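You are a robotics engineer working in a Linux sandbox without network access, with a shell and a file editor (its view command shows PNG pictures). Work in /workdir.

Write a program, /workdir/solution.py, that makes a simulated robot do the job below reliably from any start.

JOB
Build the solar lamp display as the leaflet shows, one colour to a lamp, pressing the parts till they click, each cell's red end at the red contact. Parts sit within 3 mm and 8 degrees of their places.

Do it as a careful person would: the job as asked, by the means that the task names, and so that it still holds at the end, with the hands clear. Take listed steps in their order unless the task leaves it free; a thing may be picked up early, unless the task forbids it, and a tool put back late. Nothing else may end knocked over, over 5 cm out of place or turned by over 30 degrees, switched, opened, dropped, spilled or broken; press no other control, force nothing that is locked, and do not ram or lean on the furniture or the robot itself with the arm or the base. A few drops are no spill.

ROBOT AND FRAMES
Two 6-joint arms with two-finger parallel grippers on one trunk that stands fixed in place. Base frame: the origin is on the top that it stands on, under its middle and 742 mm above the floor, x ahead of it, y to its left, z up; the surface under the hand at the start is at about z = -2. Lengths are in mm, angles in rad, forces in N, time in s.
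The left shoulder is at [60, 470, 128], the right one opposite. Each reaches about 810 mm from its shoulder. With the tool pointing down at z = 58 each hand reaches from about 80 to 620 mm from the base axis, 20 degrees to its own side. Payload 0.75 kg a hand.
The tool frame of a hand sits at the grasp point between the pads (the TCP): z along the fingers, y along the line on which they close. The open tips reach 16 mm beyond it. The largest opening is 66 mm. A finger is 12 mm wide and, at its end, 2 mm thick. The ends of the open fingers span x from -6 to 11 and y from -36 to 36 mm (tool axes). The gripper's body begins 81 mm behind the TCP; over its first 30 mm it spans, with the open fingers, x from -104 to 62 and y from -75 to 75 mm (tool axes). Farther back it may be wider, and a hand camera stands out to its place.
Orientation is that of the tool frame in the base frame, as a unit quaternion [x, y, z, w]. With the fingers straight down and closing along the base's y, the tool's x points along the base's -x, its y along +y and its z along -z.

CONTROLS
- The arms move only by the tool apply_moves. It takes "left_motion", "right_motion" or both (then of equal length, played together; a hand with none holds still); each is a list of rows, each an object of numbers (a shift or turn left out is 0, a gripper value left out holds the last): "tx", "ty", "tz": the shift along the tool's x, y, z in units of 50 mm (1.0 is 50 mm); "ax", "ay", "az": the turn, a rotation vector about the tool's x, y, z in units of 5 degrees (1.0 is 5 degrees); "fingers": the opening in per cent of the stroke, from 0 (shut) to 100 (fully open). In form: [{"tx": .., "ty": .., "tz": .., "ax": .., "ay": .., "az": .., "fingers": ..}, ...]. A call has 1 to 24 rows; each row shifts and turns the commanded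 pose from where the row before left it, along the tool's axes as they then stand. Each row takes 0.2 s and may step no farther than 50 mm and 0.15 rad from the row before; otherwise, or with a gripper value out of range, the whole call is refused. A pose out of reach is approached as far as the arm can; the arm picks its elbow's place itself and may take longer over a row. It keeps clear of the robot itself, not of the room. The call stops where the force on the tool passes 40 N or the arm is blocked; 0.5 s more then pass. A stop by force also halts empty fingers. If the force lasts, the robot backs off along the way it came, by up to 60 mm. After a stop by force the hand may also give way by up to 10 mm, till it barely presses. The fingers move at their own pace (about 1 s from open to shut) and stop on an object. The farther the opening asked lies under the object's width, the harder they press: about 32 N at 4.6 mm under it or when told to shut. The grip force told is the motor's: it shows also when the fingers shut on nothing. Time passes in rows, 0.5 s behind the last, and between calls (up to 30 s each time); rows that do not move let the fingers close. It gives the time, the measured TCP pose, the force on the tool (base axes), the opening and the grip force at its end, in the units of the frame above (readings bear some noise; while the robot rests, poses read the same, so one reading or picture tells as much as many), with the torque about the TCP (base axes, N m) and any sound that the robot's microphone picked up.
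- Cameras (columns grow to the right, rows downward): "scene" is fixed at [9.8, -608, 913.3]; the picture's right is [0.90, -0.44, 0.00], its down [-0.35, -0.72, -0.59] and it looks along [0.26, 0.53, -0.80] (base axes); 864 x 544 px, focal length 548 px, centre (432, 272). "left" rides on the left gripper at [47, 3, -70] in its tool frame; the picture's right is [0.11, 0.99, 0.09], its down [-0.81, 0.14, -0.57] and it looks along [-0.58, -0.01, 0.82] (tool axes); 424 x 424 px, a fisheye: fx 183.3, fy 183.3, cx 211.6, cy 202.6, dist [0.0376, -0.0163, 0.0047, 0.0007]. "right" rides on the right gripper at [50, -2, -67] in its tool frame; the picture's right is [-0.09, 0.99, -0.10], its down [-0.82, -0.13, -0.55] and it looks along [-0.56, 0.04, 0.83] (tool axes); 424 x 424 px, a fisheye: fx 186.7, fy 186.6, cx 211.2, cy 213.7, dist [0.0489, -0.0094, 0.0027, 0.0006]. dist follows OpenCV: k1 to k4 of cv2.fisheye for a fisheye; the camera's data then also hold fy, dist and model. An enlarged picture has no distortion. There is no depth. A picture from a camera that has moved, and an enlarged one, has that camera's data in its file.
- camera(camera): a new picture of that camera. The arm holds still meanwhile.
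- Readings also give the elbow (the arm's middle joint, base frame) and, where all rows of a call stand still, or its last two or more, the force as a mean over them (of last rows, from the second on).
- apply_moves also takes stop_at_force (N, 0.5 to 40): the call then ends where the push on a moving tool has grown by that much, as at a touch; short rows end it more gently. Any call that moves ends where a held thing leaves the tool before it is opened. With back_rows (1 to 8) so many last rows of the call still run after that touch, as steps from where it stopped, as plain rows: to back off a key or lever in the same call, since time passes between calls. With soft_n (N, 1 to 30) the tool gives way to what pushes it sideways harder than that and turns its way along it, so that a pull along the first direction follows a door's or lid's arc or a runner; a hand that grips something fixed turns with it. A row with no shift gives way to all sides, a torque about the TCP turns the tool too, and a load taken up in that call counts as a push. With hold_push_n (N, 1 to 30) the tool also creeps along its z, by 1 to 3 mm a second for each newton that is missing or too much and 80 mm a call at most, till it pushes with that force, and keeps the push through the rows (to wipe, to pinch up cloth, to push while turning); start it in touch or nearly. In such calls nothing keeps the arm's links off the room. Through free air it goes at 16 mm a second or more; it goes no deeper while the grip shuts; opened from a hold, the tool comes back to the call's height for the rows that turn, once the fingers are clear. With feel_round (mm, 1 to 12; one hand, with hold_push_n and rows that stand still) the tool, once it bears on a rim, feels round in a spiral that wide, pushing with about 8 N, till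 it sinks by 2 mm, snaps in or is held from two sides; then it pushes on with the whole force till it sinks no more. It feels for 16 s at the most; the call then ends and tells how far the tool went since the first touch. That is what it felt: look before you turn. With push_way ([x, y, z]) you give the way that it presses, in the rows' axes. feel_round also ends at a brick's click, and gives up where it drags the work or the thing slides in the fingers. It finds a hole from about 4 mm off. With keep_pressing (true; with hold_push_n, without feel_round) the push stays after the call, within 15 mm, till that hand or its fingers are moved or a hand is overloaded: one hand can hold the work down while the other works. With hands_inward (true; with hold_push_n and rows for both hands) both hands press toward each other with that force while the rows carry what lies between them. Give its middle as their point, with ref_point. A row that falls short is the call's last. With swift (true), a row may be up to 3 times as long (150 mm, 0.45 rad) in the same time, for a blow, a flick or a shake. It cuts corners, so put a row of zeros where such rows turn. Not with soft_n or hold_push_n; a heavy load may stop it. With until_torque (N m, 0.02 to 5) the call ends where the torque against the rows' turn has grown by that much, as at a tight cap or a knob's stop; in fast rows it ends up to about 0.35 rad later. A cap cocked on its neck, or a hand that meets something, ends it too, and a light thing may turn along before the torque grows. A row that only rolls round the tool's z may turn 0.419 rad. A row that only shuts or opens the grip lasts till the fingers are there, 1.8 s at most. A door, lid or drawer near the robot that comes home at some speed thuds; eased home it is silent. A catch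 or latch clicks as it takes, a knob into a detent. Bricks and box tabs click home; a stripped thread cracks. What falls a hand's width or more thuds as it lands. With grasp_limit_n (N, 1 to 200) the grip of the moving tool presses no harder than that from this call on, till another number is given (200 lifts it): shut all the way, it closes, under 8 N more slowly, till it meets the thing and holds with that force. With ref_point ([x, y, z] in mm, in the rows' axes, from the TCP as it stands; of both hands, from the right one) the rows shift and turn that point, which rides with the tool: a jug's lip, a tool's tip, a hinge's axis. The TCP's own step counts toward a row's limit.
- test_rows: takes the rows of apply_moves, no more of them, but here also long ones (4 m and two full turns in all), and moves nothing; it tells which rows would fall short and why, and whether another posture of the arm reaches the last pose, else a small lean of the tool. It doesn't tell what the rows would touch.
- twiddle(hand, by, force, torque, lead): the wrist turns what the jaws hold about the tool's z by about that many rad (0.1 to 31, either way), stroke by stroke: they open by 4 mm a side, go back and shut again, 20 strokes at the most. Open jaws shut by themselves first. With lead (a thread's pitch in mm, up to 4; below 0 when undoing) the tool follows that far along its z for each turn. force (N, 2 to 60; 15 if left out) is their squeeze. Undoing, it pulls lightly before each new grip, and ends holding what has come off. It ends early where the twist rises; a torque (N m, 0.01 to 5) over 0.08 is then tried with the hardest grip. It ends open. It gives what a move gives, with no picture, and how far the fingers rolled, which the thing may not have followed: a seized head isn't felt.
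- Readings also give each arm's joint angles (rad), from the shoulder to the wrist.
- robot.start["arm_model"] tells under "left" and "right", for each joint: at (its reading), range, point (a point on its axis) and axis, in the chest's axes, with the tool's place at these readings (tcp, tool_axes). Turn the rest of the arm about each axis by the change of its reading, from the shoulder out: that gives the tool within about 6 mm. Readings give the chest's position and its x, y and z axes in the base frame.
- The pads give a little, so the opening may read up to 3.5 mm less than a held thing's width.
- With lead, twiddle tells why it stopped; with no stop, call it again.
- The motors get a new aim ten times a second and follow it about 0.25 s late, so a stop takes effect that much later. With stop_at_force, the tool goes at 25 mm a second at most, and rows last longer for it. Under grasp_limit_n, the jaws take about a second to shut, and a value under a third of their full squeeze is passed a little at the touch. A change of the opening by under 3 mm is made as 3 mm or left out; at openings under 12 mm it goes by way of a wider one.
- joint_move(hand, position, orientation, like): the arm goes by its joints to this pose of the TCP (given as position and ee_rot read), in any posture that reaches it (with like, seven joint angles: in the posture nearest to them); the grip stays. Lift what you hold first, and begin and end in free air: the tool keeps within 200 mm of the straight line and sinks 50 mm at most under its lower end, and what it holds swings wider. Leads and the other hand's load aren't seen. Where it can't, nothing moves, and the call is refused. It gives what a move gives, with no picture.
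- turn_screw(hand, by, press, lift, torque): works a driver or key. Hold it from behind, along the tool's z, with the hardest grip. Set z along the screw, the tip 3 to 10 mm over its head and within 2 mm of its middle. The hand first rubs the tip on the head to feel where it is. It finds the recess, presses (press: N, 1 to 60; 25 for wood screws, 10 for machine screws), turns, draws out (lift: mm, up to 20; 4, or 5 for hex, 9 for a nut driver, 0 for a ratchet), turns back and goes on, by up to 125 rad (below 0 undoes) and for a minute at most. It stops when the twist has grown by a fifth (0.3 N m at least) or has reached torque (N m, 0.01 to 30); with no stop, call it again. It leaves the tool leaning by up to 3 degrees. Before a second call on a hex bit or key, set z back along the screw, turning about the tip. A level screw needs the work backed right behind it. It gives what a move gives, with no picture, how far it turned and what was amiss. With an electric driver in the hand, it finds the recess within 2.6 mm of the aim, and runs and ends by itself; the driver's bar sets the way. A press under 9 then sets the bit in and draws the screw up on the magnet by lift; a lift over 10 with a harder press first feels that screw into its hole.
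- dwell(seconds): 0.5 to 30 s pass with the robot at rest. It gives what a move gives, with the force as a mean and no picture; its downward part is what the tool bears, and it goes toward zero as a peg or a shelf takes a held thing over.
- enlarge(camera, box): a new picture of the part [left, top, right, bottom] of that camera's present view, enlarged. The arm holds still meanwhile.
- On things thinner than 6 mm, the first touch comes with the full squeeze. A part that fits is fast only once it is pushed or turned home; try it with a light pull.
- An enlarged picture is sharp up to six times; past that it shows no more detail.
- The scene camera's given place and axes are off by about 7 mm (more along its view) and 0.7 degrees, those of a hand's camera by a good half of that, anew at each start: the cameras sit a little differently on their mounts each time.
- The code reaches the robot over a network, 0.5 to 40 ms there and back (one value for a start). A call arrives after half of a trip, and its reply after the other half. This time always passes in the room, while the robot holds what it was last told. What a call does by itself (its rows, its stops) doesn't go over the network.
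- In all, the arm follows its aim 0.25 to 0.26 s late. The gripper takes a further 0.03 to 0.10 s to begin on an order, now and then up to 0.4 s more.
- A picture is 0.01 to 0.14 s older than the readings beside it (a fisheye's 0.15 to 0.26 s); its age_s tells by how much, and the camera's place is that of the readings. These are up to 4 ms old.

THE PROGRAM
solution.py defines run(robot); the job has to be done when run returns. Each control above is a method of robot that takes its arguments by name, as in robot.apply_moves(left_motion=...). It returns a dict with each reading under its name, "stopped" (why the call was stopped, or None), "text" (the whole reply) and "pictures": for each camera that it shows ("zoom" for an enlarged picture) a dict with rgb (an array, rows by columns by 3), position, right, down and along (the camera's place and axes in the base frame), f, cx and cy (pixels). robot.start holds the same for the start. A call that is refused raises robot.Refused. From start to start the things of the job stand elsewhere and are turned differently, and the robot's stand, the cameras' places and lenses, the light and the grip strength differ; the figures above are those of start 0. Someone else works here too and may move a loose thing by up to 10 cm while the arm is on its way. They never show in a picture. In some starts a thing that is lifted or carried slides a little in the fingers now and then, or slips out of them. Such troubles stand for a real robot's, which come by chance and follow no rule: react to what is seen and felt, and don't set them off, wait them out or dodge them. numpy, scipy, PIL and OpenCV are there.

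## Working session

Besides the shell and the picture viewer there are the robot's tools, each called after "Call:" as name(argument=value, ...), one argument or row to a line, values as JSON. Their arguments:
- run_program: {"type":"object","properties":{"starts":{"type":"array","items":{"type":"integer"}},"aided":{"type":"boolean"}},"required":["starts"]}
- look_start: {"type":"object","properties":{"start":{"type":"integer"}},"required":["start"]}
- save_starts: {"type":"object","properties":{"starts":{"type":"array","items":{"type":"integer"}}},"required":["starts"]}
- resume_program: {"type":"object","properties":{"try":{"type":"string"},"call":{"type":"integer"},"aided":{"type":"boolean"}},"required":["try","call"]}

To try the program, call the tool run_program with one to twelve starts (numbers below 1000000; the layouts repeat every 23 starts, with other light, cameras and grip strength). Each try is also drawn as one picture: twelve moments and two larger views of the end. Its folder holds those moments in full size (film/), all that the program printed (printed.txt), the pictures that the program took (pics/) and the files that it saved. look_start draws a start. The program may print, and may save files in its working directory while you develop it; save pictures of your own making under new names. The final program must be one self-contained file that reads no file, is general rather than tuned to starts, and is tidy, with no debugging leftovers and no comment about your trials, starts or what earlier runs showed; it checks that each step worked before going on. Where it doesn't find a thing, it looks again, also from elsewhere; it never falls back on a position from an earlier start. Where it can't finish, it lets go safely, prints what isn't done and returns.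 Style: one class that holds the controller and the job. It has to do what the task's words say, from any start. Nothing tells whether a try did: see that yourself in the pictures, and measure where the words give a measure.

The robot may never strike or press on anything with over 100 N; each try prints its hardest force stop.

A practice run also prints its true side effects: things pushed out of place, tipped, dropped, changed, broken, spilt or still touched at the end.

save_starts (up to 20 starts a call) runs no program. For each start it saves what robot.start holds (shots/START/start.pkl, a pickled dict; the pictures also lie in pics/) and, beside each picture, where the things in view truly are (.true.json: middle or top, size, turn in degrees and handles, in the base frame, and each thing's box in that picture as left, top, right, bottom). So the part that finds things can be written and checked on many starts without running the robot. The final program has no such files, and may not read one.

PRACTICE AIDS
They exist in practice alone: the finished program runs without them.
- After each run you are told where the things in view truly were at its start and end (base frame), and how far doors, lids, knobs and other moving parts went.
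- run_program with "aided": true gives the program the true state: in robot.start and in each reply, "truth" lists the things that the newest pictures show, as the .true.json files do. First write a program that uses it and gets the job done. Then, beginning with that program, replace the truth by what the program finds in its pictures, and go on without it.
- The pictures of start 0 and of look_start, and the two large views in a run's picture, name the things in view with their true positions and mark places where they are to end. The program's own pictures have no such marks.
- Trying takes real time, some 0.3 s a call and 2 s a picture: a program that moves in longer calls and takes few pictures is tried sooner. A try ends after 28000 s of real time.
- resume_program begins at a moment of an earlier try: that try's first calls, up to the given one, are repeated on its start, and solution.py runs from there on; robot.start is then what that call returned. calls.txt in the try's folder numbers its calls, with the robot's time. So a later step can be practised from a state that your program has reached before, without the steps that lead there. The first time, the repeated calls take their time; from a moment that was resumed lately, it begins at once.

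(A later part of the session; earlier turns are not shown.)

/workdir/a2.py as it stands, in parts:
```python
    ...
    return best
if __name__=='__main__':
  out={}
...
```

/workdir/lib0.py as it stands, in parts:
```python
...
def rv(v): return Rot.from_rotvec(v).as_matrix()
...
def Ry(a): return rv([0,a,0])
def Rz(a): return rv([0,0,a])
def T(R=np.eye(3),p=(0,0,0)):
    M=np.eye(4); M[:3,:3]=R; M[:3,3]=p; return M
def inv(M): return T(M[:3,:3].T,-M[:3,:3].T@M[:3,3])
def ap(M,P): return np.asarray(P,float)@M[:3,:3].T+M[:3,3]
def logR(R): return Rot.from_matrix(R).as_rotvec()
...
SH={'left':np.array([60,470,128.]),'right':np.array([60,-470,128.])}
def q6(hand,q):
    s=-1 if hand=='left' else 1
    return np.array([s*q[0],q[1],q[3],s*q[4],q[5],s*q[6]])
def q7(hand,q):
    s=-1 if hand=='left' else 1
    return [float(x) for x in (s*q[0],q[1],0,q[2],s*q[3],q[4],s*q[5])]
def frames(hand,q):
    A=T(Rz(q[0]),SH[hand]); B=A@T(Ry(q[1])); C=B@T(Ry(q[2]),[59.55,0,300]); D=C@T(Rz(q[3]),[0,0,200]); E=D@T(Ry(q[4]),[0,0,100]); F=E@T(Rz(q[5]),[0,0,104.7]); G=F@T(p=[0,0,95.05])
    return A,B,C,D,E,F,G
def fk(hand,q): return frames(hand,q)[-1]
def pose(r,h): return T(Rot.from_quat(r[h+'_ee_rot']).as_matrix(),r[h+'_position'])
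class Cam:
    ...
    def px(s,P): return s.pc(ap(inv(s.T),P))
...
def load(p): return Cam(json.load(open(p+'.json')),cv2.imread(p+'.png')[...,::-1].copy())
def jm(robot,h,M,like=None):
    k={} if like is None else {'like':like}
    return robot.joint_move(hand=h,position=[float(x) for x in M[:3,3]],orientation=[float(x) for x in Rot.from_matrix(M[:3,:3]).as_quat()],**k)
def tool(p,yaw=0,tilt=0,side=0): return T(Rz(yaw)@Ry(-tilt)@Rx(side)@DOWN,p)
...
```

```bash
cd /workdir; cat > a3.py <<'E'
from lib0 import *
from scipy.optimize import least_squares
out=pickle.load(open('cal.pkl','rb'))
AX=[2,1,1,2,1,2]
def grav(h,q):
    F=frames(h,q)
    ms=[(1,0.8,[20,0,200]),(2,0.35,[0,0,100]),(3,0.4,[0,0,50]),(4,0.15,[0,0,50]),(5,0.65,[-10,0,0])]
    t=np.zeros(6)
    for j in range(6):
        for k,m,c in ms:
            if k>=j: t[j]+=np.cross(ap(F[k],c)-F[j][:3,3],[0,0,-9.81e-3*m])@F[j][:3,AX[j]]
    return t
for st in (0,23):
  D={h:[d for d in out[st,h] if d[4]>0.9 and d[5].max()<2.5] for h in SH}
  G={h:[grav(h,d[0]) for d in D[h]] for h in SH}
  for name,use in [('off',[1,1,0,0,0,0]),('off+comp',[1,1,1,0,0,0]),('off+comp+play',[1,1,1,1,0,0]),('+base',[1,1,1,1,1,0]),('+dir',[1,1,1,1,1,1])]:
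    def res(x,full=True):
        r=[]
        W=T(p=[273,41,0])@T(Rz(x[0]/57.3),x[1:4])@T(p=[-273,-41,0])
        for i,h in enumerate(SH):
            p=x[4+36*i:40+36*i].reshape(6,6)*np.array(use)[:,None]
            prev=np.zeros(6)
            for d,g in zip(D[h],G[h]):
                q,M,X,Ct=d[:4]
                dq=(p[0]+p[2]*g+p[3]*np.tanh(g/0.05)+p[5]*np.sign(q-prev))/57.3; prev=q
                B=T(p=SH[h])@T(rv(p[4,:3]/57.3),p[4,3:])@T(p=-SH[h])
                C=B@fk(h,q+dq)@inv(fk(h,q))@M@X@T(rv(p[1,:3]/57.3),p[1,3:])
                E=inv(C@T(p=[0,0,160]))@W@Ct@T(p=[0,0,160])
                r.append(np.r_[logR(E[:3,:3])*57.3*3,E[:3,3]])
        r=np.array(r)
        return np.r_[r.ravel(),x*0.1] if full else r
    o=least_squares(res,np.zeros(76),loss='soft_l1',max_nfev=12)
    r=res(o.x,False); print(st,name,len(r),r.std(0)/[3,3,3,1,1,1],o.x[:4])
    if name in('off+comp+play','+dir'): print(np.hstack([o.x[4:40].reshape(6,6),o.x[40:].reshape(6,6)]))
E
time python3 a3.py
```

```text
0 off 54 [0.56 0.27 0.27 0.97 0.78 1.02] [ 0.25  4.24 -0.88 -2.35]
0 off+comp 54 [0.56 0.28 0.26 0.86 0.75 0.97] [ 0.24  3.6  -1.41 -5.36]
0 off+comp+play 54 [0.57 0.28 0.27 0.84 0.74 0.95] [ 0.25  3.62 -1.49 -5.16]
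[[ 0.27  0.14  0.16 -0.72 -0.71  0.6   0.41 -0.17  0.7  -0.98 -2.15  1.76]
 [-1.02  1.23 -2.51  1.35 -2.5   1.6   0.16  0.05  0.12  1.32  0.34 -0.77]
 [-0.    0.03 -0.16  0.67  1.45  0.07 -0.    0.02 -0.27  0.72  1.25 -0.01]
 [ 0.    0.14  0.16  0.01 -0.    1.52  0.   -0.17  0.7   0.09 -0.13 -0.16]
 [ 0.    0.   -0.   -0.   -0.   -0.    0.    0.    0.    0.    0.    0.  ]
 [-0.    0.    0.   -0.    0.    0.    0.    0.    0.    0.    0.    0.  ]]
0 +base 54 [0.54 0.27 0.24 0.78 0.69 0.81] [ 0.43  2.56 -0.68 -1.17]
0 +dir 54 [0.54 0.27 0.24 0.76 0.68 0.81] [ 0.4   2.53 -0.69 -1.21]
[[ 0.29 -0.34  0.65 -1.05 -0.43 -0.08  0.19 -0.99  0.81 -0.95 -1.97  1.44]
 [-0.77  0.52 -2.1   2.22 -0.37 -1.13  0.07  0.04  0.29  1.21  1.2  -2.87]
 [-0.    0.01 -0.45 -0.55  0.76  0.19 -0.    0.02 -0.37 -0.45  0.96  0.01]
 [-0.   -0.34  0.65  0.08 -0.    4.09 -0.   -0.99  0.81  0.11 -0.12  0.17]
 [ 1.19 -0.13  0.28 -1.45 -0.44 -0.48 -1.66  0.66  0.19 -1.02  1.14  1.71]
 [ 0.04 -0.02  0.    0.05  0.01  0.1   0.02 -0.01 -0.01  0.   -0.01  0.03]]
23 off 58 [0.57 0.36 0.39 1.09 0.81 0.96] [ 0.36  4.21 -0.96 -1.28]
23 off+comp 58 [0.59 0.37 0.39 1.   0.76 0.94] [ 0.37  4.12 -0.94 -2.49]
23 off+comp+play 58 [0.58 0.37 0.4  0.97 0.79 0.94] [ 0.35  4.16 -0.97 -2.53]
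[[ 0.31  0.11 -0.1  -0.66 -0.53 -0.87  0.44  0.09  0.71 -1.12 -2.04 -0.32]
 [-0.65  0.3  -0.96  0.91  0.89 -6.95 -0.63 -1.09  1.83  2.42 -1.53 -0.65]
 [ 0.    0.03 -0.05  0.68  1.07  0.13 -0.   -0.02 -0.35  0.27  0.83 -0.07]
 [-0.    0.11 -0.1  -0.07 -0.02  2.69 -0.    0.09  0.71 -0.03 -0.12 -1.36]
 [-0.   -0.   -0.    0.   -0.    0.    0.    0.    0.    0.    0.    0.  ]
 [-0.    0.    0.   -0.    0.    0.    0.    0.    0.    0.    0.    0.  ]]
23 +base 58 [0.69 0.42 0.48 1.33 0.91 1.34] [ 0.54  0.62 -0.23 -0.13]
23 +dir 58 [0.61 0.39 0.4  1.07 0.78 0.68] [ 0.52  1.15 -0.61 -1.06]
[[ 0.15  0.2  -0.23 -1.04 -0.38 -0.83  0.32 -0.2   0.08 -0.91 -1.91  1.27]
 [-0.44  0.27 -1.23  0.09 -0.36 -4.25 -0.53 -0.13  0.48  1.01 -0.99 -0.66]
 [-0.    0.09  0.07  1.44  1.47  0.01 -0.    0.02  0.02  0.16  0.31 -0.  ]
 [-0.    0.2  -0.23  0.13  0.02  0.26  0.   -0.2   0.08 -0.02 -0.11 -0.04]
 [-0.6  -1.27  0.16 -0.7   0.41  1.36 -0.17 -0.23  0.32 -0.45  0.21 -0.3 ]
 [ 0.04 -0.03  0.01  0.03  0.04 -0.05  0.04 -0.01 -0.02  0.04  0.01 -0.02]]
real	1m26.157s
user	1m36.892s
sys	0m0.096s
```

```bash
cd /workdir; cat >> lib0.py <<'E'
AX=[2,1,1,2,1,2]
def jac(h,q):
    F=frames(h,q); p=F[-1][:3,3]
    return np.array([np.r_[np.cross(F[j][:3,AX[j]],p-F[j][:3,3]),F[j][:3,AX[j]]] for j in range(6)]).T
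def ik(h,M,like=None):
    w=M[:3,3]-199.75*M[:3,2]-SH[h]; q1=np.arctan2(w[1],w[0]); r=np.hypot(w[0],w[1]); d=np.hypot(r,w[2])
    a=np.hypot(59.55,300); b=300; off=np.arctan2(59.55,300)
    if d>=a+b: return None
    q2=np.arctan2(r,w[2])-np.arccos((a*a+d*d-b*b)/(2*a*d))-off
    q3=np.pi-np.arccos((a*a+b*b-d*d)/(2*a*b))+off
    W=(Rz(q1)@Ry(q2+q3)).T@M[:3,:3]
    q5=np.arccos(np.clip(W[2,2],-1,1)); q4=np.arctan2(W[1,2],W[0,2]); q6_=np.arctan2(W[2,1],-W[2,0])
    return np.array([q1,q2,q3,q4,q5,q6_])
def row(A,B,**k):
    D=inv(A)@B; t=D[:3,3]/50; a=np.degrees(logR(D[:3,:3]))/5
    return dict(zip(('tx','ty','tz','ax','ay','az'),map(float,np.r_[t,a])),**k)
E
cat > e2.py <<'E'
def run(robot):
    log=[]
    jm(robot,'right',tool([200,-640,300],-0.8))
    h='left'
    for pi,M in enumerate([tool([300,0,200],-1.1,0),tool([300,250,220],-0.3,0.7),tool([280,300,200],0.8,0.0)]):
        q=ik(h,M); jm(robot,h,M,q7(h,q)); C=M
        for j in range(6):
            st=[.002,.003,.003,.006,.006,.006][j]
            for d in [3,1,1]+[-1]*9+[1]*4:
                q=q.copy(); q[j]+=d*st; N=fk(h,q)
                r=robot.apply_moves(left_motion=[row(C,N)]); C=N
                log.append((pi,j,q,r))
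        q0=q
        for k in range(10):
            q=q0+np.random.uniform(-.004,.004,6)
            amp=np.array([.012,.02,.02,.03,.03,.03])*(1 if k%2 else -1)
            rows=[]
            for i,a in enumerate([1,1,-.8,-.8,.6,.6,-.45,-.45,.3,.3,-.2,-.2,.1,.1,0]):
                N=fk(h,q+a*amp); rows.append(row(C,N)); C=N
            r=robot.apply_moves(left_motion=rows); log.append((pi,6,q,r))
    pickle.dump(log,open('log.pkl','wb'))
E
cat lib0.py e2.py > solution.py
```

```text
(no output)
```

Call:
run_program(
  starts=[0],
)

```text
start 0: the program crashed; ended at 180 s after 206 calls; force stops 0; side effects: none; picture: runs/006_start0/film.png
truly, at the start (base frame, mm): lamp display stand middle [273.0, 41.0, 28.0], turned -91.0 degrees; price sign middle [303.0, 313.0, 53.0], turned -2.0 degrees; black lamp spike middle [391.0, 90.0, 9.0], turned -46.0 degrees; black lamp tube middle [328.0, 384.0, 59.0], turned -12.0 degrees; black lamp lens middle [530.0, -300.0, 28.0], turned 98.0 degrees; black lamp head middle [493.0, -377.0, 13.0], turned -159.0 degrees; rechargeable cell middle [204.0, 454.0, 14.0], turned 94.0 degrees; black lamp lid middle [285.0, -464.0, 10.0], turned 173.0 degrees; white lamp spike middle [411.0, 493.0, 10.0], turned -56.0 degrees; white lamp tube middle [452.0, 270.0, 10.0], turned 50.0 degrees; white lamp lens middle [381.0, 3.0, 28.0], turned -98.0 degrees; white lamp head middle [28.0, -330.0, 13.0], turned 35.0 degrees; rechargeable cell middle [233.0, 326.0, 14.0], turned -36.0 degrees; white lamp lid middle [380.0, -222.0, 10.0], turned -132.0 degrees; orange lamp spike middle [196.0, 355.0, 16.0], turned -83.0 degrees; orange lamp tube middle [369.0, 200.0, 10.0], turned -84.0 degrees
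truly, at the end (base frame, mm): lamp display stand middle [273.0, 41.0, 28.0], turned -91.0 degrees; price sign middle [303.0, 313.0, 53.0], turned -2.0 degrees; black lamp spike middle [391.0, 90.0, 9.0], turned -46.0 degrees; black lamp tube middle [328.0, 384.0, 59.0], turned -12.0 degrees; black lamp lens middle [530.0, -300.0, 28.0], turned 98.0 degrees; black lamp head middle [493.0, -377.0, 13.0], turned -159.0 degrees; rechargeable cell middle [204.0, 454.0, 14.0], turned 94.0 degrees; black lamp lid middle [285.0, -464.0, 10.0], turned 173.0 degrees; white lamp spike middle [411.0, 493.0, 10.0], turned -56.0 degrees; white lamp tube middle [452.0, 270.0, 10.0], turned 50.0 degrees; white lamp lens middle [381.0, 3.0, 28.0], turned -98.0 degrees; rechargeable cell middle [233.0, 326.0, 14.0], turned -36.0 degrees; white lamp lid middle [380.0, -222.0, 10.0], turned -132.0 degrees; orange lamp spike middle [196.0, 355.0, 16.0], turned -83.0 degrees; orange lamp tube middle [369.0, 200.0, 10.0], turned -84.0 degrees; orange lamp lens middle [429.0, -112.0, 28.0], turned 156.0 degrees
Traceback (most recent call last):
  File "solution.py", line 87, in run
    r=robot.apply_moves(left_motion=rows); log.append((pi,6,q,r))
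Refused: row 3 steps farther than a row can; nothing moved
```

```bash
cd /workdir; python3 -c "import matplotlib; print(matplotlib.__version__)"; cat > a4.py <<'E'
from lib0 import *
log=pickle.load(open('runs/006_start0/log.pkl','rb'))
h='left'
np.set_printoptions(precision=1)
for pi in range(3):
    for j in range(7):
        L=[l for l in log if l[0]==pi and l[1]==j]
        qc=np.array([l[2] for l in L]); qr=np.array([(q6(h,l[3]['left_joint angles'])+ik(h,pose(l[3],h)))/2 for l in L])
        tau=np.array([jac(h,q).T@np.r_[np.array(l[3]['left_force'])/1000,l[3]['left_moment']] for q,l in zip(qr,L)])
        if j<6:
            e=(qc-qr)[:,j]; k=np.polyfit(e,tau[:,j],1)
            print(pi,j,'cmd-read',e*1000,'k %.1f zero at %.1f'%(k[0],-k[1]/k[0]*1000))
        else: print(qr[0].round(2),'dither mean',(qc-qr).mean(0)*1000,'std',(qc-qr).std(0)*1000, np.std([pose(l[3],h)[:3,3]-fk(h,l[2])[:3,3] for l in L],0))
E
python3 a4.py
```

```text
Traceback (most recent call last):
  File "<string>", line 1, in <module>
    import matplotlib; print(matplotlib.__version__)
    ^^^^^^^^^^^^^^^^^
ModuleNotFoundError: No module named 'matplotlib'
Traceback (most recent call last):
  File "/workdir/a4.py", line 2, in <module>
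    log=pickle.load(open('runs/006_start0/log.pkl','rb'))
                    ~~~~^^^^^^^^^^^^^^^^^^^^^^^^^^^^^^^^
FileNotFoundError: [Errno 2] No such file or directory: 'runs/006_start0/log.pkl'
```

```bash
cd /workdir; sed -i 's/amp=np.array(\[.012,.02,.02,.03,.03,.03\])/amp=np.array([.012,.015,-.02,.03,.03,.03])/' e2.py; cat lib0.py e2.py > solution.py; sed -i 's/006_start0/007_start0/' a4.py
```

```text
(no output)
```

Call:
run_program(
  starts=[0],
)

```text
start 0: the program ran to its end; ended at 319 s after 322 calls; force stops 0; side effects: none; picture: runs/007_start0/film.png
truly, at the start (base frame, mm): lamp display stand middle [273.0, 41.0, 28.0], turned -91.0 degrees; price sign middle [303.0, 313.0, 53.0], turned -2.0 degrees; black lamp spike middle [391.0, 90.0, 9.0], turned -46.0 degrees; black lamp tube middle [328.0, 384.0, 59.0], turned -12.0 degrees; black lamp lens middle [530.0, -300.0, 28.0], turned 98.0 degrees; black lamp head middle [493.0, -377.0, 13.0], turned -159.0 degrees; rechargeable cell middle [204.0, 454.0, 14.0], turned 94.0 degrees; black lamp lid middle [285.0, -464.0, 10.0], turned 173.0 degrees; white lamp spike middle [411.0, 493.0, 10.0], turned -56.0 degrees; white lamp tube middle [452.0, 270.0, 10.0], turned 50.0 degrees; white lamp lens middle [381.0, 3.0, 28.0], turned -98.0 degrees; white lamp head middle [28.0, -330.0, 13.0], turned 35.0 degrees; rechargeable cell middle [233.0, 326.0, 14.0], turned -36.0 degrees; white lamp lid middle [380.0, -222.0, 10.0], turned -132.0 degrees; orange lamp spike middle [196.0, 355.0, 16.0], turned -83.0 degrees; orange lamp tube middle [369.0, 200.0, 10.0], turned -84.0 degrees
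truly, at the end (base frame, mm): lamp display stand middle [273.0, 41.0, 28.0], turned -91.0 degrees; price sign middle [303.0, 313.0, 53.0], turned -2.0 degrees; black lamp spike middle [391.0, 90.0, 9.0], turned -46.0 degrees; black lamp tube middle [328.0, 384.0, 59.0], turned -12.0 degrees; black lamp lens middle [530.0, -300.0, 28.0], turned 98.0 degrees; black lamp head middle [493.0, -377.0, 13.0], turned -159.0 degrees; rechargeable cell middle [204.0, 454.0, 14.0], turned 94.0 degrees; black lamp lid middle [285.0, -464.0, 10.0], turned 173.0 degrees; white lamp spike middle [411.0, 493.0, 10.0], turned -56.0 degrees; white lamp tube middle [452.0, 270.0, 10.0], turned 50.0 degrees; white lamp lens middle [381.0, 3.0, 28.0], turned -98.0 degrees; rechargeable cell middle [233.0, 326.0, 14.0], turned -36.0 degrees; white lamp lid middle [380.0, -222.0, 10.0], turned -132.0 degrees; orange lamp spike middle [196.0, 355.0, 16.0], turned -83.0 degrees; orange lamp tube middle [369.0, 200.0, 10.0], turned -84.0 degrees; orange lamp lens middle [429.0, -112.0, 28.0], turned 156.0 degrees
```

```bash
cd /workdir; python3 a4.py
```

```text
0 0 cmd-read [ 3.3  4.2  5.6  3.6  1.5 -0.5 -2.5 -4.5 -4.7 -6.4 -6.6 -5.8 -3.8 -1.7  0.4  2.2] k -48.5 zero at -1.4
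0 1 cmd-read [-10.   -6.7  -7.7 -20.8 -24.3 -25.4 -27.8 -31.1 -34.6 -37.5 -40.5 -39.7 -37.6 -34.5 -29.4 -26.7] k -7.4 zero at -14.9
0 2 cmd-read [ -7.9  -5.3 -14.4 -17.4  -7.2  -9.9 -12.6  -7.6   3.5   8.2   6.3   3.7   4.6  -9.6 -15.3 -12.3] k 109.7 zero at -0.3
0 3 cmd-read [ 4.3  6.   6.3  0.3 -2.5 -5.6 -8.6 -8.9 -6.  -2.8 -1.5 -7.  -0.1  5.9 -1.   5. ] k -18.4 zero at -2.1
0 4 cmd-read [  5.2   0.4   5.3  -0.7 -19.4 -18.6 -10.8 -16.9  -1.  -12.5 -18.5  -4.3  -0.1  -6.3   4.8   3. ] k -150.9 zero at -9.1
0 5 cmd-read [ 4.3  5.5  5.2 -0.8 -4.4 -9.9 -0.8 -6.8 -9.6 -3.7 -6.  -8.6 -2.6  3.4  4.7 10.7] k -10.7 zero at 1.8
[-1.1  0.7  0.6  0.   1.8 -0. ] dither mean [ -0.1 -27.6  -3.6  -0.1  -2.8   0.3] std [1.6 3.  7.5 2.2 5.9 2.1] [0.8 0.7 1.9]
1 0 cmd-read [ 6.3  3.9  2.1 -0.3 -2.8 -4.8 -6.4 -6.  -4.4 -1.  -3.  -4.4  0.4  2.6  4.8  6.6] k -109.1 zero at -1.4
1 1 cmd-read [  0.6   2.1  -0.9  -3.6  -6.3  -9.6 -12.4 -15.1 -12.5 -15.5 -13.9 -13.6  -4.7  -1.5   1.5   4.3] k -64.1 zero at -7.1
1 2 cmd-read [ -5.6  -6.7  -6.3  -9.5 -11.9 -14.8 -15.4 -16.5 -15.7 -15.4 -18.  -21.1 -18.6 -15.4 -12.3  -9.3] k -194.6 zero at -10.3
1 3 cmd-read [-0.7  0.4  3.4 -3.7 -3.  -2.1 -1.9 -3.7 -3.9 -0.2 -2.8 -5.3  6.2  5.   8.7  4.5] k -24.0 zero at -4.0
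1 4 cmd-read [  4.2   1.6   1.3  -4.7 -10.7  -4.8  -1.9  -8.1  -5.2  -9.8 -11.8 -10.2  -2.4  -0.9  -1.5  -1.3] k -57.1 zero at -2.7
1 5 cmd-read [ -0.5   6.    4.9  -1.1  -9.   -8.1 -12.5  -3.1  -9.1  -3.4  -1.4   6.4  12.4   2.    5.5  -0.7] k -4.7 zero at 0.5
[-1.  -0.5  2.2  0.6  0.9 -0.9] dither mean [  1.1  -5.8 -13.5   2.1  -2.    1.4] std [2.8 2.3 2.3 3.7 2.4 3.2] [0.7 0.6 0.5]
2 0 cmd-read [ 6.4  8.3  6.8  2.4  0.4 -1.2 -3.2 -5.2 -4.2 -6.2 -4.  -5.9 -3.9 -1.9  0.1  2.1] k -46.7 zero at 0.3
2 1 cmd-read [ -1.7  -1.1  -2.9  -6.8  -9.3 -12.5 -15.9 -15.5 -15.6 -18.1 -13.5 -16.5 -13.5 -10.6  -7.7  -4.7] k -41.4 zero at 0.2
2 2 cmd-read [ -3.4  -5.7  -2.1  -5.1  -8.3 -11.6 -14.6 -17.4 -15.2 -12.9 -14.4 -15.8 -12.   -9.5  -6.1  -3.1] k -174.2 zero at -7.4
2 3 cmd-read [ 6.3  3.2  0.2 -2.8 -3.2 -4.9 -4.8 -5.6 -7.2 -3.8 -5.  -5.3  0.7  4.3 -0.1  5.9] k -17.1 zero at -1.4
2 4 cmd-read [ 7.6  1.7  8.2  2.2 -1.1  1.2 -4.6  2.  -4.  -0.6 -3.7 -0.1  2.5  6.   6.6  9.4] k -87.3 zero at -0.3
2 5 cmd-read [ 9.6 -3.5  1.7 -4.3 -8.7 -2.9 -4.4 -3.1 -3.7 -9.8 -4.8 -8.3 -0.4  5.5  7.5 10.1] k -7.7 zero at -0.2
[-0.7 -0.3  2.  -0.   1.5 -1.4] dither mean [  0.9  -8.8 -11.6   1.1   1.5   0.7] std [3.4 2.1 2.3 1.6 1.8 3. ] [0.7 0.9 0.5]
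```

```bash
cd /workdir; cat > a4.py <<'E'
from lib0 import *
log=pickle.load(open('runs/007_start0/log.pkl','rb'))
h='left'
np.set_printoptions(precision=1)
for pi,j in [(0,0),(0,2),(1,4)]:
        L=[l for l in log if l[0]==pi and l[1]==j]
        q0=L[0][2]; p0=fk(h,q0)[:3,3]; qr0=q6(h,L[0][3]['left_joint angles'])
        for l in L:
            print(j,'%.0f'%((l[2]-q0)[j]*1000),(q6(h,l[3]['left_joint angles'])-qr0)*1000,fk(h,l[2])[:3,3]-p0,pose(l[3],h)[:3,3]-p0,l[3]['left_force'])
print(set(k for l in log for k in l[3].keys()))
E
python3 a4.py
```

```text
0 0 [0. 0. 0. 0. 0. 0.] [0. 0. 0.] [ -2.1  -0.7 -10.2] [-7.6, 13.4, -4.6]
0 2 [2. 0. 0. 0. 0. 0.] [0.9 0.5 0. ] [ -1.7  -0.6 -10.1] [-6.3, 12.6, -5.1]
0 4 [2. 0. 0. 0. 0. 0.] [1.9 1.  0. ] [ -1.2  -0.2 -10.3] [-7.3, 11.1, -4.8]
0 2 [2. 0. 0. 0. 0. 0.] [0.9 0.5 0. ] [ -1.2  -0.2 -10.3] [-5.1, 8.2, -3.1]
0 0 [ 2.  0.  2.  0. -3.  0.] [0. 0. 0.] [ -1.   -0.6 -10.6] [3.3, -6.3, 4.1]
0 -2 [ 2.  0.  2.  0. -3.  0.] [-0.9 -0.5  0. ] [ -1.   -0.6 -10.6] [0.6, -2.6, 1.9]
0 -4 [ 2.  0.  2.  0. -3.  0.] [-1.9 -1.   0. ] [ -1.   -0.5 -10.5] [-3.2, 8.7, -2.9]
0 -6 [ 2.  0.  2.  0. -3.  0.] [-2.8 -1.4  0. ] [ -1.   -0.6 -10.5] [-1.3, 2.1, -0.5]
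0 -8 [0. 0. 2. 2. 2. 0.] [-3.8 -1.9  0. ] [ -2.   -0.  -10.3] [-6.6, 12.5, -4.8]
0 -10 [ 0.  2. -2.  2.  4.  0.] [-4.7 -2.4  0. ] [-2.2 -0.3 -9.9] [-6.7, 13.7, -4.8]
0 -12 [-2.  2. -5.  2.  7.  0.] [-5.6 -2.9  0. ] [-2.9 -0.6 -9.9] [-6.8, 14.3, -5.8]
0 -14 [ -5.   2.   9.   2. -10.   0.] [-6.6 -3.4  0. ] [ -3.5  -2.3 -13.2] [5.9, -10.2, 3.8]
0 -12 [-5.  2.  9.  2. -7.  0.] [-5.6 -2.9  0. ] [ -3.7  -2.1 -13.2] [-3.7, 10.2, -4.5]
0 -10 [-5.  2.  9.  2. -8.  0.] [-4.7 -2.4  0. ] [ -3.5  -2.5 -13.2] [1.8, -4.8, 1.8]
0 -8 [-5.  2.  9.  0. -7.  0.] [-3.8 -1.9  0. ] [ -4.   -2.3 -13.1] [-0.7, 0.0, -1.7]
0 -6 [-5.  2.  9.  0. -7.  0.] [-2.8 -1.4  0. ] [ -4.   -2.2 -13.2] [1.6, -4.1, 1.0]
2 0 [0. 0. 0. 0. 0. 0.] [0. 0. 0.] [ -0.5  -1.3 -16.6] [0.9, -1.5, -0.6]
2 3 [0. 0. 2. 0. 0. 0.] [-0.2  0.3 -0.9] [ -0.5  -1.4 -16.6] [5.3, -12.3, 4.8]
2 6 [ 0. -2. 16.  0. -7.  0.] [-0.3  0.7 -1.7] [ -0.8  -1.1 -20.3] [7.2, -14.7, 4.1]
2 3 [ 0. -2. 16.  0. -7.  0.] [-0.2  0.3 -0.9] [ -0.8  -1.1 -20.3] [6.9, -13.9, 3.6]
2 0 [0. 0. 2. 0. 5. 0.] [0. 0. 0.] [ -1.1  -0.3 -16.6] [-3.5, 6.2, -3.7]
2 -3 [ 0.  0.  2.  0. -2.  0.] [ 0.2 -0.3  0.9] [ -0.8  -1.4 -16.6] [4.0, -6.7, 0.7]
2 -6 [0. 0. 0. 0. 2. 0.] [ 0.3 -0.6  1.7] [ -1.   -1.  -16.3] [-3.3, 5.4, -3.9]
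2 -9 [ 0.  0. -7.  0.  4.  0.] [ 0.5 -1.   2.6] [ -0.7  -1.8 -14.5] [-3.0, 6.7, -4.7]
2 -12 [  0.   0. -22.   0.  12.   0.] [ 0.7 -1.3  3.5] [ -0.3  -1.8 -10.5] [-6.0, 11.1, -4.3]
2 -15 [  0.   0. -33.   0.  16.   0.] [ 0.8 -1.6  4.3] [-0.3 -2.4 -7. ] [2.0, -3.8, 2.3]
2 -18 [  0.   0. -31.   0.   9.   0.] [ 1.  -1.9  5.2] [ 0.5 -3.3 -7.7] [-0.1, 0.9, -0.5]
2 -21 [  0.   0. -33.   0.  14.   0.] [ 1.1 -2.2  6.1] [ 0.2 -2.6 -7.4] [-5.8, 10.1, -5.0]
2 -18 [  0.   0. -31.   0.   7.   0.] [ 1.  -1.9  5.2] [ 0.5 -3.7 -7.5] [3.7, -7.5, 3.2]
2 -15 [  0.   0. -12.   0.  -3.   0.] [ 0.8 -1.6  4.3] [  0.5  -3.5 -12.9] [6.5, -12.5, 4.3]
2 -12 [ 0.  0. -3.  0. -9.  0.] [ 0.7 -1.3  3.5] [  0.3  -3.2 -15.2] [5.3, -9.6, 1.2]
2 -9 [ 0.  0. -3.  0. -5.  0.] [ 0.5 -1.   2.6] [  0.1  -2.7 -15.2] [6.5, -13.5, 3.6]
4 0 [0. 0. 0. 0. 0. 0.] [0. 0. 0.] [-2.5 -1.3 -5.9] [-0.7, -2.6, -0.2]
4 6 [ 0.  0.  0.  0. 10.  0.] [-0.3  1.1 -0.4] [-2.6  0.6 -6.3] [-0.9, 0.4, 0.2]
4 12 [ 0.  0.  0.  7. 15. -7.] [-0.5  2.2 -0.9] [-1.9  2.2 -6.1] [2.5, -1.9, 0.9]
4 6 [ 0.  0.  0.  9. 15. -7.] [-0.3  1.1 -0.4] [-1.9  2.3 -6.1] [1.0, -0.5, 1.9]
4 0 [ 0.  0.  0.  9. 15. -7.] [0. 0. 0.] [-1.9  2.3 -6.1] [-0.1, -0.5, 0.3]
4 -6 [ 2.  0.  0. -3.  3.  1.] [ 0.2 -1.1  0.4] [-2.5 -0.1 -6.2] [-0.9, -0.3, 0.4]
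4 -12 [ 2.  0.  0.  0. -6.  1.] [ 0.5 -2.2  0.9] [-1.7 -1.7 -5.2] [0.1, 0.0, 1.8]
4 -18 [ 2.  0.  0.  2. -6. -2.] [ 0.7 -3.3  1.4] [-1.5 -1.8 -5. ] [-1.5, 1.1, 0.7]
4 -24 [  2.   0.   0.   7. -14.  -5.] [ 1.  -4.3  1.8] [-0.6 -2.9 -4.1] [-0.6, 1.3, 1.2]
4 -30 [  2.   0.   0.   2. -16.   0.] [ 1.2 -5.4  2.3] [-1.  -3.8 -4.3] [-1.8, 0.7, -0.5]
4 -36 [  2.   0.   0.   9. -20.  -7.] [ 1.4 -6.5  2.8] [-0.2 -3.8 -3.6] [-0.4, 3.8, -0.7]
4 -42 [  2.   0.   0.  -1. -28.  -2.] [ 1.6 -7.6  3.2] [-1.2 -6.  -3.8] [-1.8, 0.9, -0.9]
4 -36 [  2.   0.   0.  -3. -30.   0.] [ 1.4 -6.5  2.8] [-1.2 -6.4 -3.7] [-1.7, -0.3, -0.7]
4 -30 [  2.   0.   0.   7. -25. -11.] [ 1.2 -5.4  2.3] [-0.2 -4.9 -3.5] [0.7, 0.7, 0.9]
4 -24 [  2.   0.   0.   7. -18. -11.] [ 1.  -4.3  1.8] [-0.2 -3.5 -3.8] [-0.3, 0.1, -0.7]
4 -18 [  2.   0.   0.   7. -11. -11.] [ 0.7 -3.3  1.4] [-0.5 -2.4 -4.4] [-0.7, 1.4, -0.1]
{'right_finger_gap', 'left_elbow', 'right_elbow', 'left_ee_rot', 'chest position', 'right_joint angles', 'pictures', 'right_grasp_force', 'right_moment', "left joints allow a turn about the tool's z of", 'left_force', 'left_joint angles', 'right_ee_rot', 'left_grasp_force', 't', 'left_position', 'right_position', 'right_force', 'left_moment', 'left_finger_gap', 'text', 'chest axes', 'stopped'}
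```

```bash
cd /workdir
cat >> lib0.py <<'E'
def grav(h,q):
    F=frames(h,q)
    ms=[(1,0.8,[20,0,200]),(2,0.35,[0,0,100]),(3,0.4,[0,0,50]),(4,0.15,[0,0,50]),(5,0.65,[-10,0,0])]
    t=np.zeros(6)
    for j in range(6):
        for k,m,c in ms:
            if k>=j: t[j]+=np.cross(ap(F[k],c)-F[j][:3,3],[0,0,-9.81e-3*m])@F[j][:3,AX[j]]
    return t
class Dev:
    def __init__(s,robot):
        s.robot=robot; s.r=robot.start; s.C={h:pose(s.r,h) for h in SH}; s.log=[]; s.f=open('log.txt','w'); s.X={h:inv(pose(s.r,h))@Cam(s.r['pictures'][h]).T for h in SH}; s.cam={h:Cam(p) for h,p in s.r['pictures'].items()}
    def p(s,*a): print(*a,file=s.f,flush=True)
    def q(s,h): return q6(h,s.r[h+'_joint angles'])
    def jm(s,h,M):
        q=ik(h,M); s.r=jm(s.robot,h,M,None if q is None else q7(h,q)); s.C[h]=M; s.r=s.robot.dwell(seconds=0.5)
    def line(s,h,M,step=15,**k):
        A=s.C[h]; D=inv(A)@M; w=logR(D[:3,:3]); n=int(min(24,max(1,np.ceil(max(np.linalg.norm(D[:3,3])/step,np.linalg.norm(w)/0.1)))))
        P=[A@T(rv(w*i/n),D[:3,3]*i/n) for i in range(n+1)]
        s.r=s.robot.apply_moves(**{h+'_motion':[row(a,b) for a,b in zip(P,P[1:])]},**k); s.C[h]=M
        if s.r['stopped']: s.p('STOPPED',s.r['stopped'])
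        return s.r
    def go(s,h,M,n=4,step=15):
        for i in range(n):
            s.line(h,M@inv(pose(s.r,h))@s.C[h],step)
            if np.linalg.norm(pose(s.r,h)[:3,3]-M[:3,3])<0.8: break
    def grip(s,h,v,**k):
        s.r=s.robot.apply_moves(**{h+'_motion':[{'fingers':v}]},**k); return s.r
    def zoom(s,cam,P,rad,tag=None):
        c=s.cam[cam]
        if cam!='scene': c.T=pose(s.r,cam)@s.X[cam]
        u,v=c.px(np.array(P,float)); w=c.f[0]*rad/np.linalg.norm(c.T[:3,3]-P)
        r=s.robot.enlarge(camera=cam,box=[float(x) for x in (u-w,v-w,u+w,v+w)]); s.log.append((tag,s.r,r)); return r
    def pic(s,cam,tag=None):
        r=s.robot.camera(camera=cam); s.log.append((tag,s.r,r)); return r
    def extra(s): return {k:v for k,v in s.r.items() if not k.startswith(('left','right','chest')) and k not in('text','pictures','truth')}
def run(robot):
    d=Dev(robot)
    try: exp(d,robot)
    finally: pickle.dump(d.log,open('log.pkl','wb'))
E
cat > e3.py <<'E'
def exp(d,robot):
    h='right'
    d.jm('left',tool([250,560,300],0.4))
    sc=d.cam['scene']; a=sc.T[:3,2]; P=sc.T[:3,3]+a*600
    rt,dn=sc.T[:3,0],sc.T[:3,1]
    M=T(np.array([-a,np.cross(rt,-a),rt]).T,P+rt*60)
    d.jm(h,M); d.zoom('scene',ap(pose(d.r,h),[0,0,-70]),90,'fx_open'); d.pic(h,'open')
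    d.grip(h,0); d.zoom('scene',ap(pose(d.r,h),[0,0,-20]),40,'fx_shut'); d.pic(h,'shut'); d.zoom(h,ap(pose(d.r,h),[0,0,0]),30,'shutz')
    d.grip(h,100)
    d.jm(h,M@T(Rz(np.pi/2))); d.zoom('scene',ap(pose(d.r,h),[-20,0,-90]),110,'fy_open');d.zoom('scene',ap(pose(d.r,h),[0,0,-20]),40,'fy_open2')
    d.jm(h,M@T(Rz(np.pi/4))); d.zoom('scene',ap(pose(d.r,h),[0,0,-20]),50,'f45')
    for nm,P,yaw in [('blens',[530,-300,28],0.15),('bhead',[493,-377,13],0.0),('wlid',[380,-222,10],0.9),('olens',[429,-112,28],1.75)]:
        M=tool(P,yaw,0.75); M[:3,3]=np.array(P)-Rz(yaw)@[60,0,0]; M[2,3]=48
        d.jm(h,T(p=[0,0,120])@M); d.go(h,M,2); d.zoom(h,P,45,nm); d.pic(h,nm+'f'); d.line(h,T(p=[0,0,120])@M)
    d.jm(h,tool([200,-640,300],-0.8))
    h='left'
    for nm,P,yaw in [('wspike',[411,493,10],0),('wtube',[452,270,10],0.0),('otube',[369,200,10],-1.5),('cell',[204,454,14],0)]:
        M=tool(P,yaw,-0.3); M[:3,3]=0; M[:3,3]=np.array(P)+[0,0,230]-ap(M,[47,3,-70])
        d.jm(h,M); d.zoom(h,P,55,nm)
    d.grip(h,0)
    for M in [tool([273,130,95],-1,0),tool([273,130,95],-0.6,0.9)]:
        d.jm(h,T(p=[0,0,60])@M); d.go(h,M,3)
        for i in range(16):
            d.line(h,T(p=[0,0,-4])@d.C[h]); q=d.q(h)
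            d.p(i,d.C[h][:3,3],d.r[h+'_position'],d.r[h+'_force'],(ik(h,d.C[h])-q)*1000,jac(h,q).T@np.r_[np.array(d.r[h+'_force'])/1000,d.r[h+'_moment']])
            if i%3==0: d.pic(h,'press')
            if d.r['stopped'] or d.r[h+'_force'][2]>28: break
        d.line(h,T(p=[0,0,20])@M); d.p(d.C[h][:3,3],d.r[h+'_position'])
E
cat lib0.py e3.py > solution.py
```

```text
(no output)
```

Call:
run_program(
  starts=[0],
  aided=true,
)

```text
start 0: the program ran to its end; ended at 92 s after 105 calls; force stops 0; side effects: none; picture: runs/008_start0/film.png
truly, at the start (base frame, mm): lamp display stand middle [273.0, 41.0, 28.0], turned -91.0 degrees; price sign middle [303.0, 313.0, 53.0], turned -2.0 degrees; black lamp spike middle [391.0, 90.0, 9.0], turned -46.0 degrees; black lamp tube middle [328.0, 384.0, 59.0], turned -12.0 degrees; black lamp lens middle [530.0, -300.0, 28.0], turned 98.0 degrees; black lamp head middle [493.0, -377.0, 13.0], turned -159.0 degrees; rechargeable cell middle [204.0, 454.0, 14.0], turned 94.0 degrees; black lamp lid middle [285.0, -464.0, 10.0], turned 173.0 degrees; white lamp spike middle [411.0, 493.0, 10.0], turned -56.0 degrees; white lamp tube middle [452.0, 270.0, 10.0], turned 50.0 degrees; white lamp lens middle [381.0, 3.0, 28.0], turned -98.0 degrees; white lamp head middle [28.0, -330.0, 13.0], turned 35.0 degrees; rechargeable cell middle [233.0, 326.0, 14.0], turned -36.0 degrees; white lamp lid middle [380.0, -222.0, 10.0], turned -132.0 degrees; orange lamp spike middle [196.0, 355.0, 16.0], turned -83.0 degrees; orange lamp tube middle [369.0, 200.0, 10.0], turned -84.0 degrees
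truly, at the end (base frame, mm): lamp display stand middle [273.0, 41.0, 28.0], turned -91.0 degrees; price sign middle [303.0, 313.0, 53.0], turned -2.0 degrees; black lamp spike middle [391.0, 90.0, 9.0], turned -46.0 degrees; black lamp tube middle [328.0, 384.0, 59.0], turned -12.0 degrees; black lamp lens middle [530.0, -300.0, 28.0], turned 98.0 degrees; black lamp head middle [493.0, -377.0, 13.0], turned -159.0 degrees; rechargeable cell middle [204.0, 454.0, 14.0], turned 94.0 degrees; black lamp lid middle [285.0, -464.0, 10.0], turned 173.0 degrees; white lamp spike middle [411.0, 493.0, 10.0], turned -56.0 degrees; white lamp tube middle [452.0, 270.0, 10.0], turned 50.0 degrees; white lamp lens middle [381.0, 3.0, 28.0], turned -98.0 degrees; white lamp lid middle [380.0, -222.0, 10.0], turned -132.0 degrees; orange lamp spike middle [196.0, 355.0, 16.0], turned -83.0 degrees; orange lamp tube middle [369.0, 200.0, 10.0], turned -84.0 degrees; orange lamp lens middle [429.0, -112.0, 28.0], turned 156.0 degrees; orange lamp head middle [121.0, -231.0, 13.0], turned -11.0 degrees
```

```bash
cd /workdir; cat runs/008_start0/log.txt; cat > a5.py <<'E'
from lib0 import *
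log=pickle.load(open('runs/008_start0/log.pkl','rb'))
L={t:(r,p) for t,r,p in log}
def rect(c,M,xr,yr,k,grid=10):
    X,Y=np.meshgrid(np.arange(xr[0],xr[1],1/k),np.arange(yr[1],yr[0],-1/k))
    uv=(c.px(ap(M,np.stack([X,Y,0*X],-1)))-0.5).astype(np.float32)
    im=cv2.remap(c.rgb,uv[...,0],uv[...,1],cv2.INTER_CUBIC)[...,::-1]
    im=(255*(im/255)**0.7).astype(np.uint8); o=im.copy()
    for x in range(int(np.ceil(xr[0]/grid)*grid),xr[1],grid): cv2.line(o,(int((x-xr[0])*k),0),(int((x-xr[0])*k),9999),(0,255,255),1)
    for y in range(int(np.ceil(yr[0]/grid)*grid),yr[1],grid): cv2.line(o,(0,int((yr[1]-y)*k)),(9999,int((yr[1]-y)*k)),(0,255,255),1)
    im=cv2.addWeighted(im,0.75,o,0.25,0)
    for x in range(int(np.ceil(xr[0]/20)*20),xr[1],20): cv2.putText(im,str(x),(int((x-xr[0])*k),10),0,0.35,(0,0,255))
    for y in range(int(np.ceil(yr[0]/20)*20),yr[1],20): cv2.putText(im,str(y),(0,int((yr[1]-y)*k)),0,0.35,(0,0,255))
    return im
def tile(ims,cols):
    h=max(i.shape[0] for i in ims);w=max(i.shape[1] for i in ims)
    M=np.zeros(((len(ims)+cols-1)//cols*h,cols*w,3),np.uint8)
    for k,i in enumerate(ims): M[k//cols*h:k//cols*h+i.shape[0],k%cols*w:k%cols*w+i.shape[1]]=i
    return M
if __name__=='__main__':
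  ims=[]
  ZY=T(np.array([[0,0,1],[0,1,0],[-1,0,0]]).T); ZX=T(np.array([[0,0,1],[1,0,0],[0,1,0]]).T)
  for t,B,xr,yr,k in [('fx_open',ZY,(-200,30),(-90,90),3.2),('fy_open',ZX,(-240,30),(-130,80),2.7),('fx_shut',ZY,(-70,30),(-36,36),7.4)]:
    r,p=L[t]; ims.append(rect(Cam(p['pictures']['zoom']),pose(r,'right')@B,xr,yr,k))
  ims.append((255*(L['f45'][1]['pictures']['zoom']['rgb'][:,60:800,::-1]/255)**0.6).astype(np.uint8))
  cv2.imwrite('v/a.png',tile(ims,2))
E
python3 a5.py
```

```text
0 [271.1  128.51  94.32] [271.7, 129.9, 91.2] [0.8, 0.6, 2.6] [-4.88 -6.49 -0.41  1.47  0.33 -5.93] [ 0.38 -0.96 -0.61  0.23  0.1   0.02]
1 [271.1  128.51  90.32] [272.3, 129.5, 87.8] [0.1, 0.6, 2.2] [-4.88 -7.44  2.75  1.46 -4.88 -5.92] [ 0.14 -0.8  -0.4   0.13  0.15  0.02]
2 [271.1  128.51  86.32] [272.1, 129.7, 84.3] [0.1, -0.4, 3.4] [-4.88 -5.24  0.72  1.46 -3.05 -5.91] [-0.05 -1.28 -0.96  0.01  0.02 -0.  ]
3 [271.1  128.51  82.32] [272.0, 130.0, 79.6] [-0.3, -0.4, 3.1] [-4.88 -4.9  -0.47  1.46 -1.2  -5.91] [-0.2  -1.17 -0.82 -0.    0.05  0.01]
4 [271.1  128.51  78.32] [271.6, 130.5, 75.6] [0.3, -1.7, 2.0] [-4.88 -5.42 -2.84  1.45 -1.31 -5.9 ] [-0.32 -0.79 -0.97 -0.01 -0.22  0.06]
5 [271.1  128.51  74.32] [271.7, 130.3, 74.6] [0.2, 0.4, 9.2] [-4.88 -0.79  1.61  1.45 -9.4  -5.89] [ 0.16 -3.43 -2.17  0.13  0.28 -0.01]
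6 [271.1  128.51  70.32] [271.7, 130.3, 74.6] [0.6, 1.1, 16.1] [ -4.88   7.99   4.89   1.45 -14.45  -5.89] [ 0.4  -6.03 -3.77  0.24  0.5   0.04]
7 [271.1  128.51  66.32] [271.7, 130.3, 74.6] [-2.4, 4.7, 19.6] [ -4.88  15.9    7.     1.44 -23.47  -5.88] [ 0.11 -7.08 -3.1   0.1   1.5   0.07]
8 [271.1  128.51  62.32] [272.0, 129.8, 74.7] [-2.3, 4.6, 27.3] [ -4.88  23.95  12.93   1.44 -31.46  -5.87] [  0.13 -10.    -5.07   0.1    1.63   0.06]
9 [271.1  128.51  58.32] [272.6, 129.0, 74.9] [-3.3, 6.4, 32.7] [ -4.88  30.15  18.69   1.44 -38.41  -5.86] [  0.18 -11.97  -5.78   0.16   2.12   0.06]
[273. 130. 115.] [269.5, 134.1, 99.4]
0 [274.08 124.96  97.52] [270.9, 127.5, 92.6] [-1.1, 1.3, 2.6] [  6.11  -2.07  -8.77  13.24   0.54 -13.02] [-0.03 -0.91 -0.3   0.07  0.27  0.03]
1 [274.08 124.96  93.52] [271.5, 126.0, 90.3] [-1.5, 0.3, 3.2] [  4.11  -0.91  -4.04  12.05   3.02 -11.81] [-0.44 -1.18 -0.77  0.19  0.08  0.05]
2 [274.08 124.96  89.52] [271.8, 124.9, 87.2] [-0.6, -1.2, 3.5] [  4.11  -1.53  -0.5   11.81   3.98 -12.54] [-0.43 -1.38 -1.45  0.28  0.07  0.01]
3 [274.08 124.96  85.52] [271.5, 125.4, 82.8] [-1.1, -2.2, 3.4] [ 4.11 -0.94 -3.16  8.44  5.41 -9.15] [-0.81 -1.4  -1.71  0.32 -0.11 -0.02]
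4 [274.08 124.96  81.52] [271.1, 125.5, 79.2] [-0.5, -0.1, 3.9] [ 4.11  0.86 -5.02  8.87  7.31 -9.57] [-0.26 -1.45 -1.18  0.23  0.11  0.01]
5 [274.08 124.96  77.52] [272.4, 124.3, 77.9] [-1.7, 3.0, 6.5] [ 4.11  1.86 -1.08 -0.95  0.67 -5.74] [-0.03 -2.38 -0.92  0.22  0.54  0.05]
6 [274.08 124.96  73.52] [273.0, 122.8, 77.9] [-1.4, 1.7, 9.5] [  4.11   9.07   2.66   1.9    0.49 -10.58] [-0.21 -3.61 -2.33  0.49  0.73  0.05]
7 [274.08 124.96  69.52] [274.2, 121.3, 78.0] [-0.5, 1.7, 13.1] [ 4.11 14.47  6.19 -4.62 -5.25 -7.04] [ 0.09 -5.12 -3.63  0.71  1.26  0.02]
8 [274.08 124.96  65.52] [275.5, 119.7, 77.7] [-1.4, 4.0, 16.2] [  4.11  20.07  11.51  -4.59  -8.55 -11.07] [ 0.32 -6.26 -3.78  0.68  1.7  -0.01]
9 [274.08 124.96  61.52] [276.7, 118.4, 77.8] [-1.0, 2.9, 17.4] [  4.11  25.86  14.62  -5.03 -13.42  -8.61] [ 0.18 -6.81 -4.55  0.87  1.82  0.02]
10 [274.08 124.96  57.52] [277.5, 117.1, 77.9] [-1.3, 5.5, 22.0] [  4.11  31.83  17.53  -6.01 -15.89 -11.63] [ 0.63 -8.65 -5.24  0.98  2.59  0.01]
11 [274.08 124.96  53.52] [277.7, 115.2, 77.8] [-1.9, 5.2, 25.2] [  4.11  37.99  20.22 -12.56 -15.96  -9.07] [ 0.32 -9.96 -6.27  1.17  2.86  0.01]
12 [274.08 124.96  49.52] [278.9, 113.7, 77.8] [-1.5, 5.2, 29.2] [  4.11  44.32  22.7  -19.71 -20.64  -2.9 ] [  0.53 -11.65  -7.61   1.35   3.54  -0.02]
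[273. 130. 115.] [269.3, 134.1, 101.2]
```

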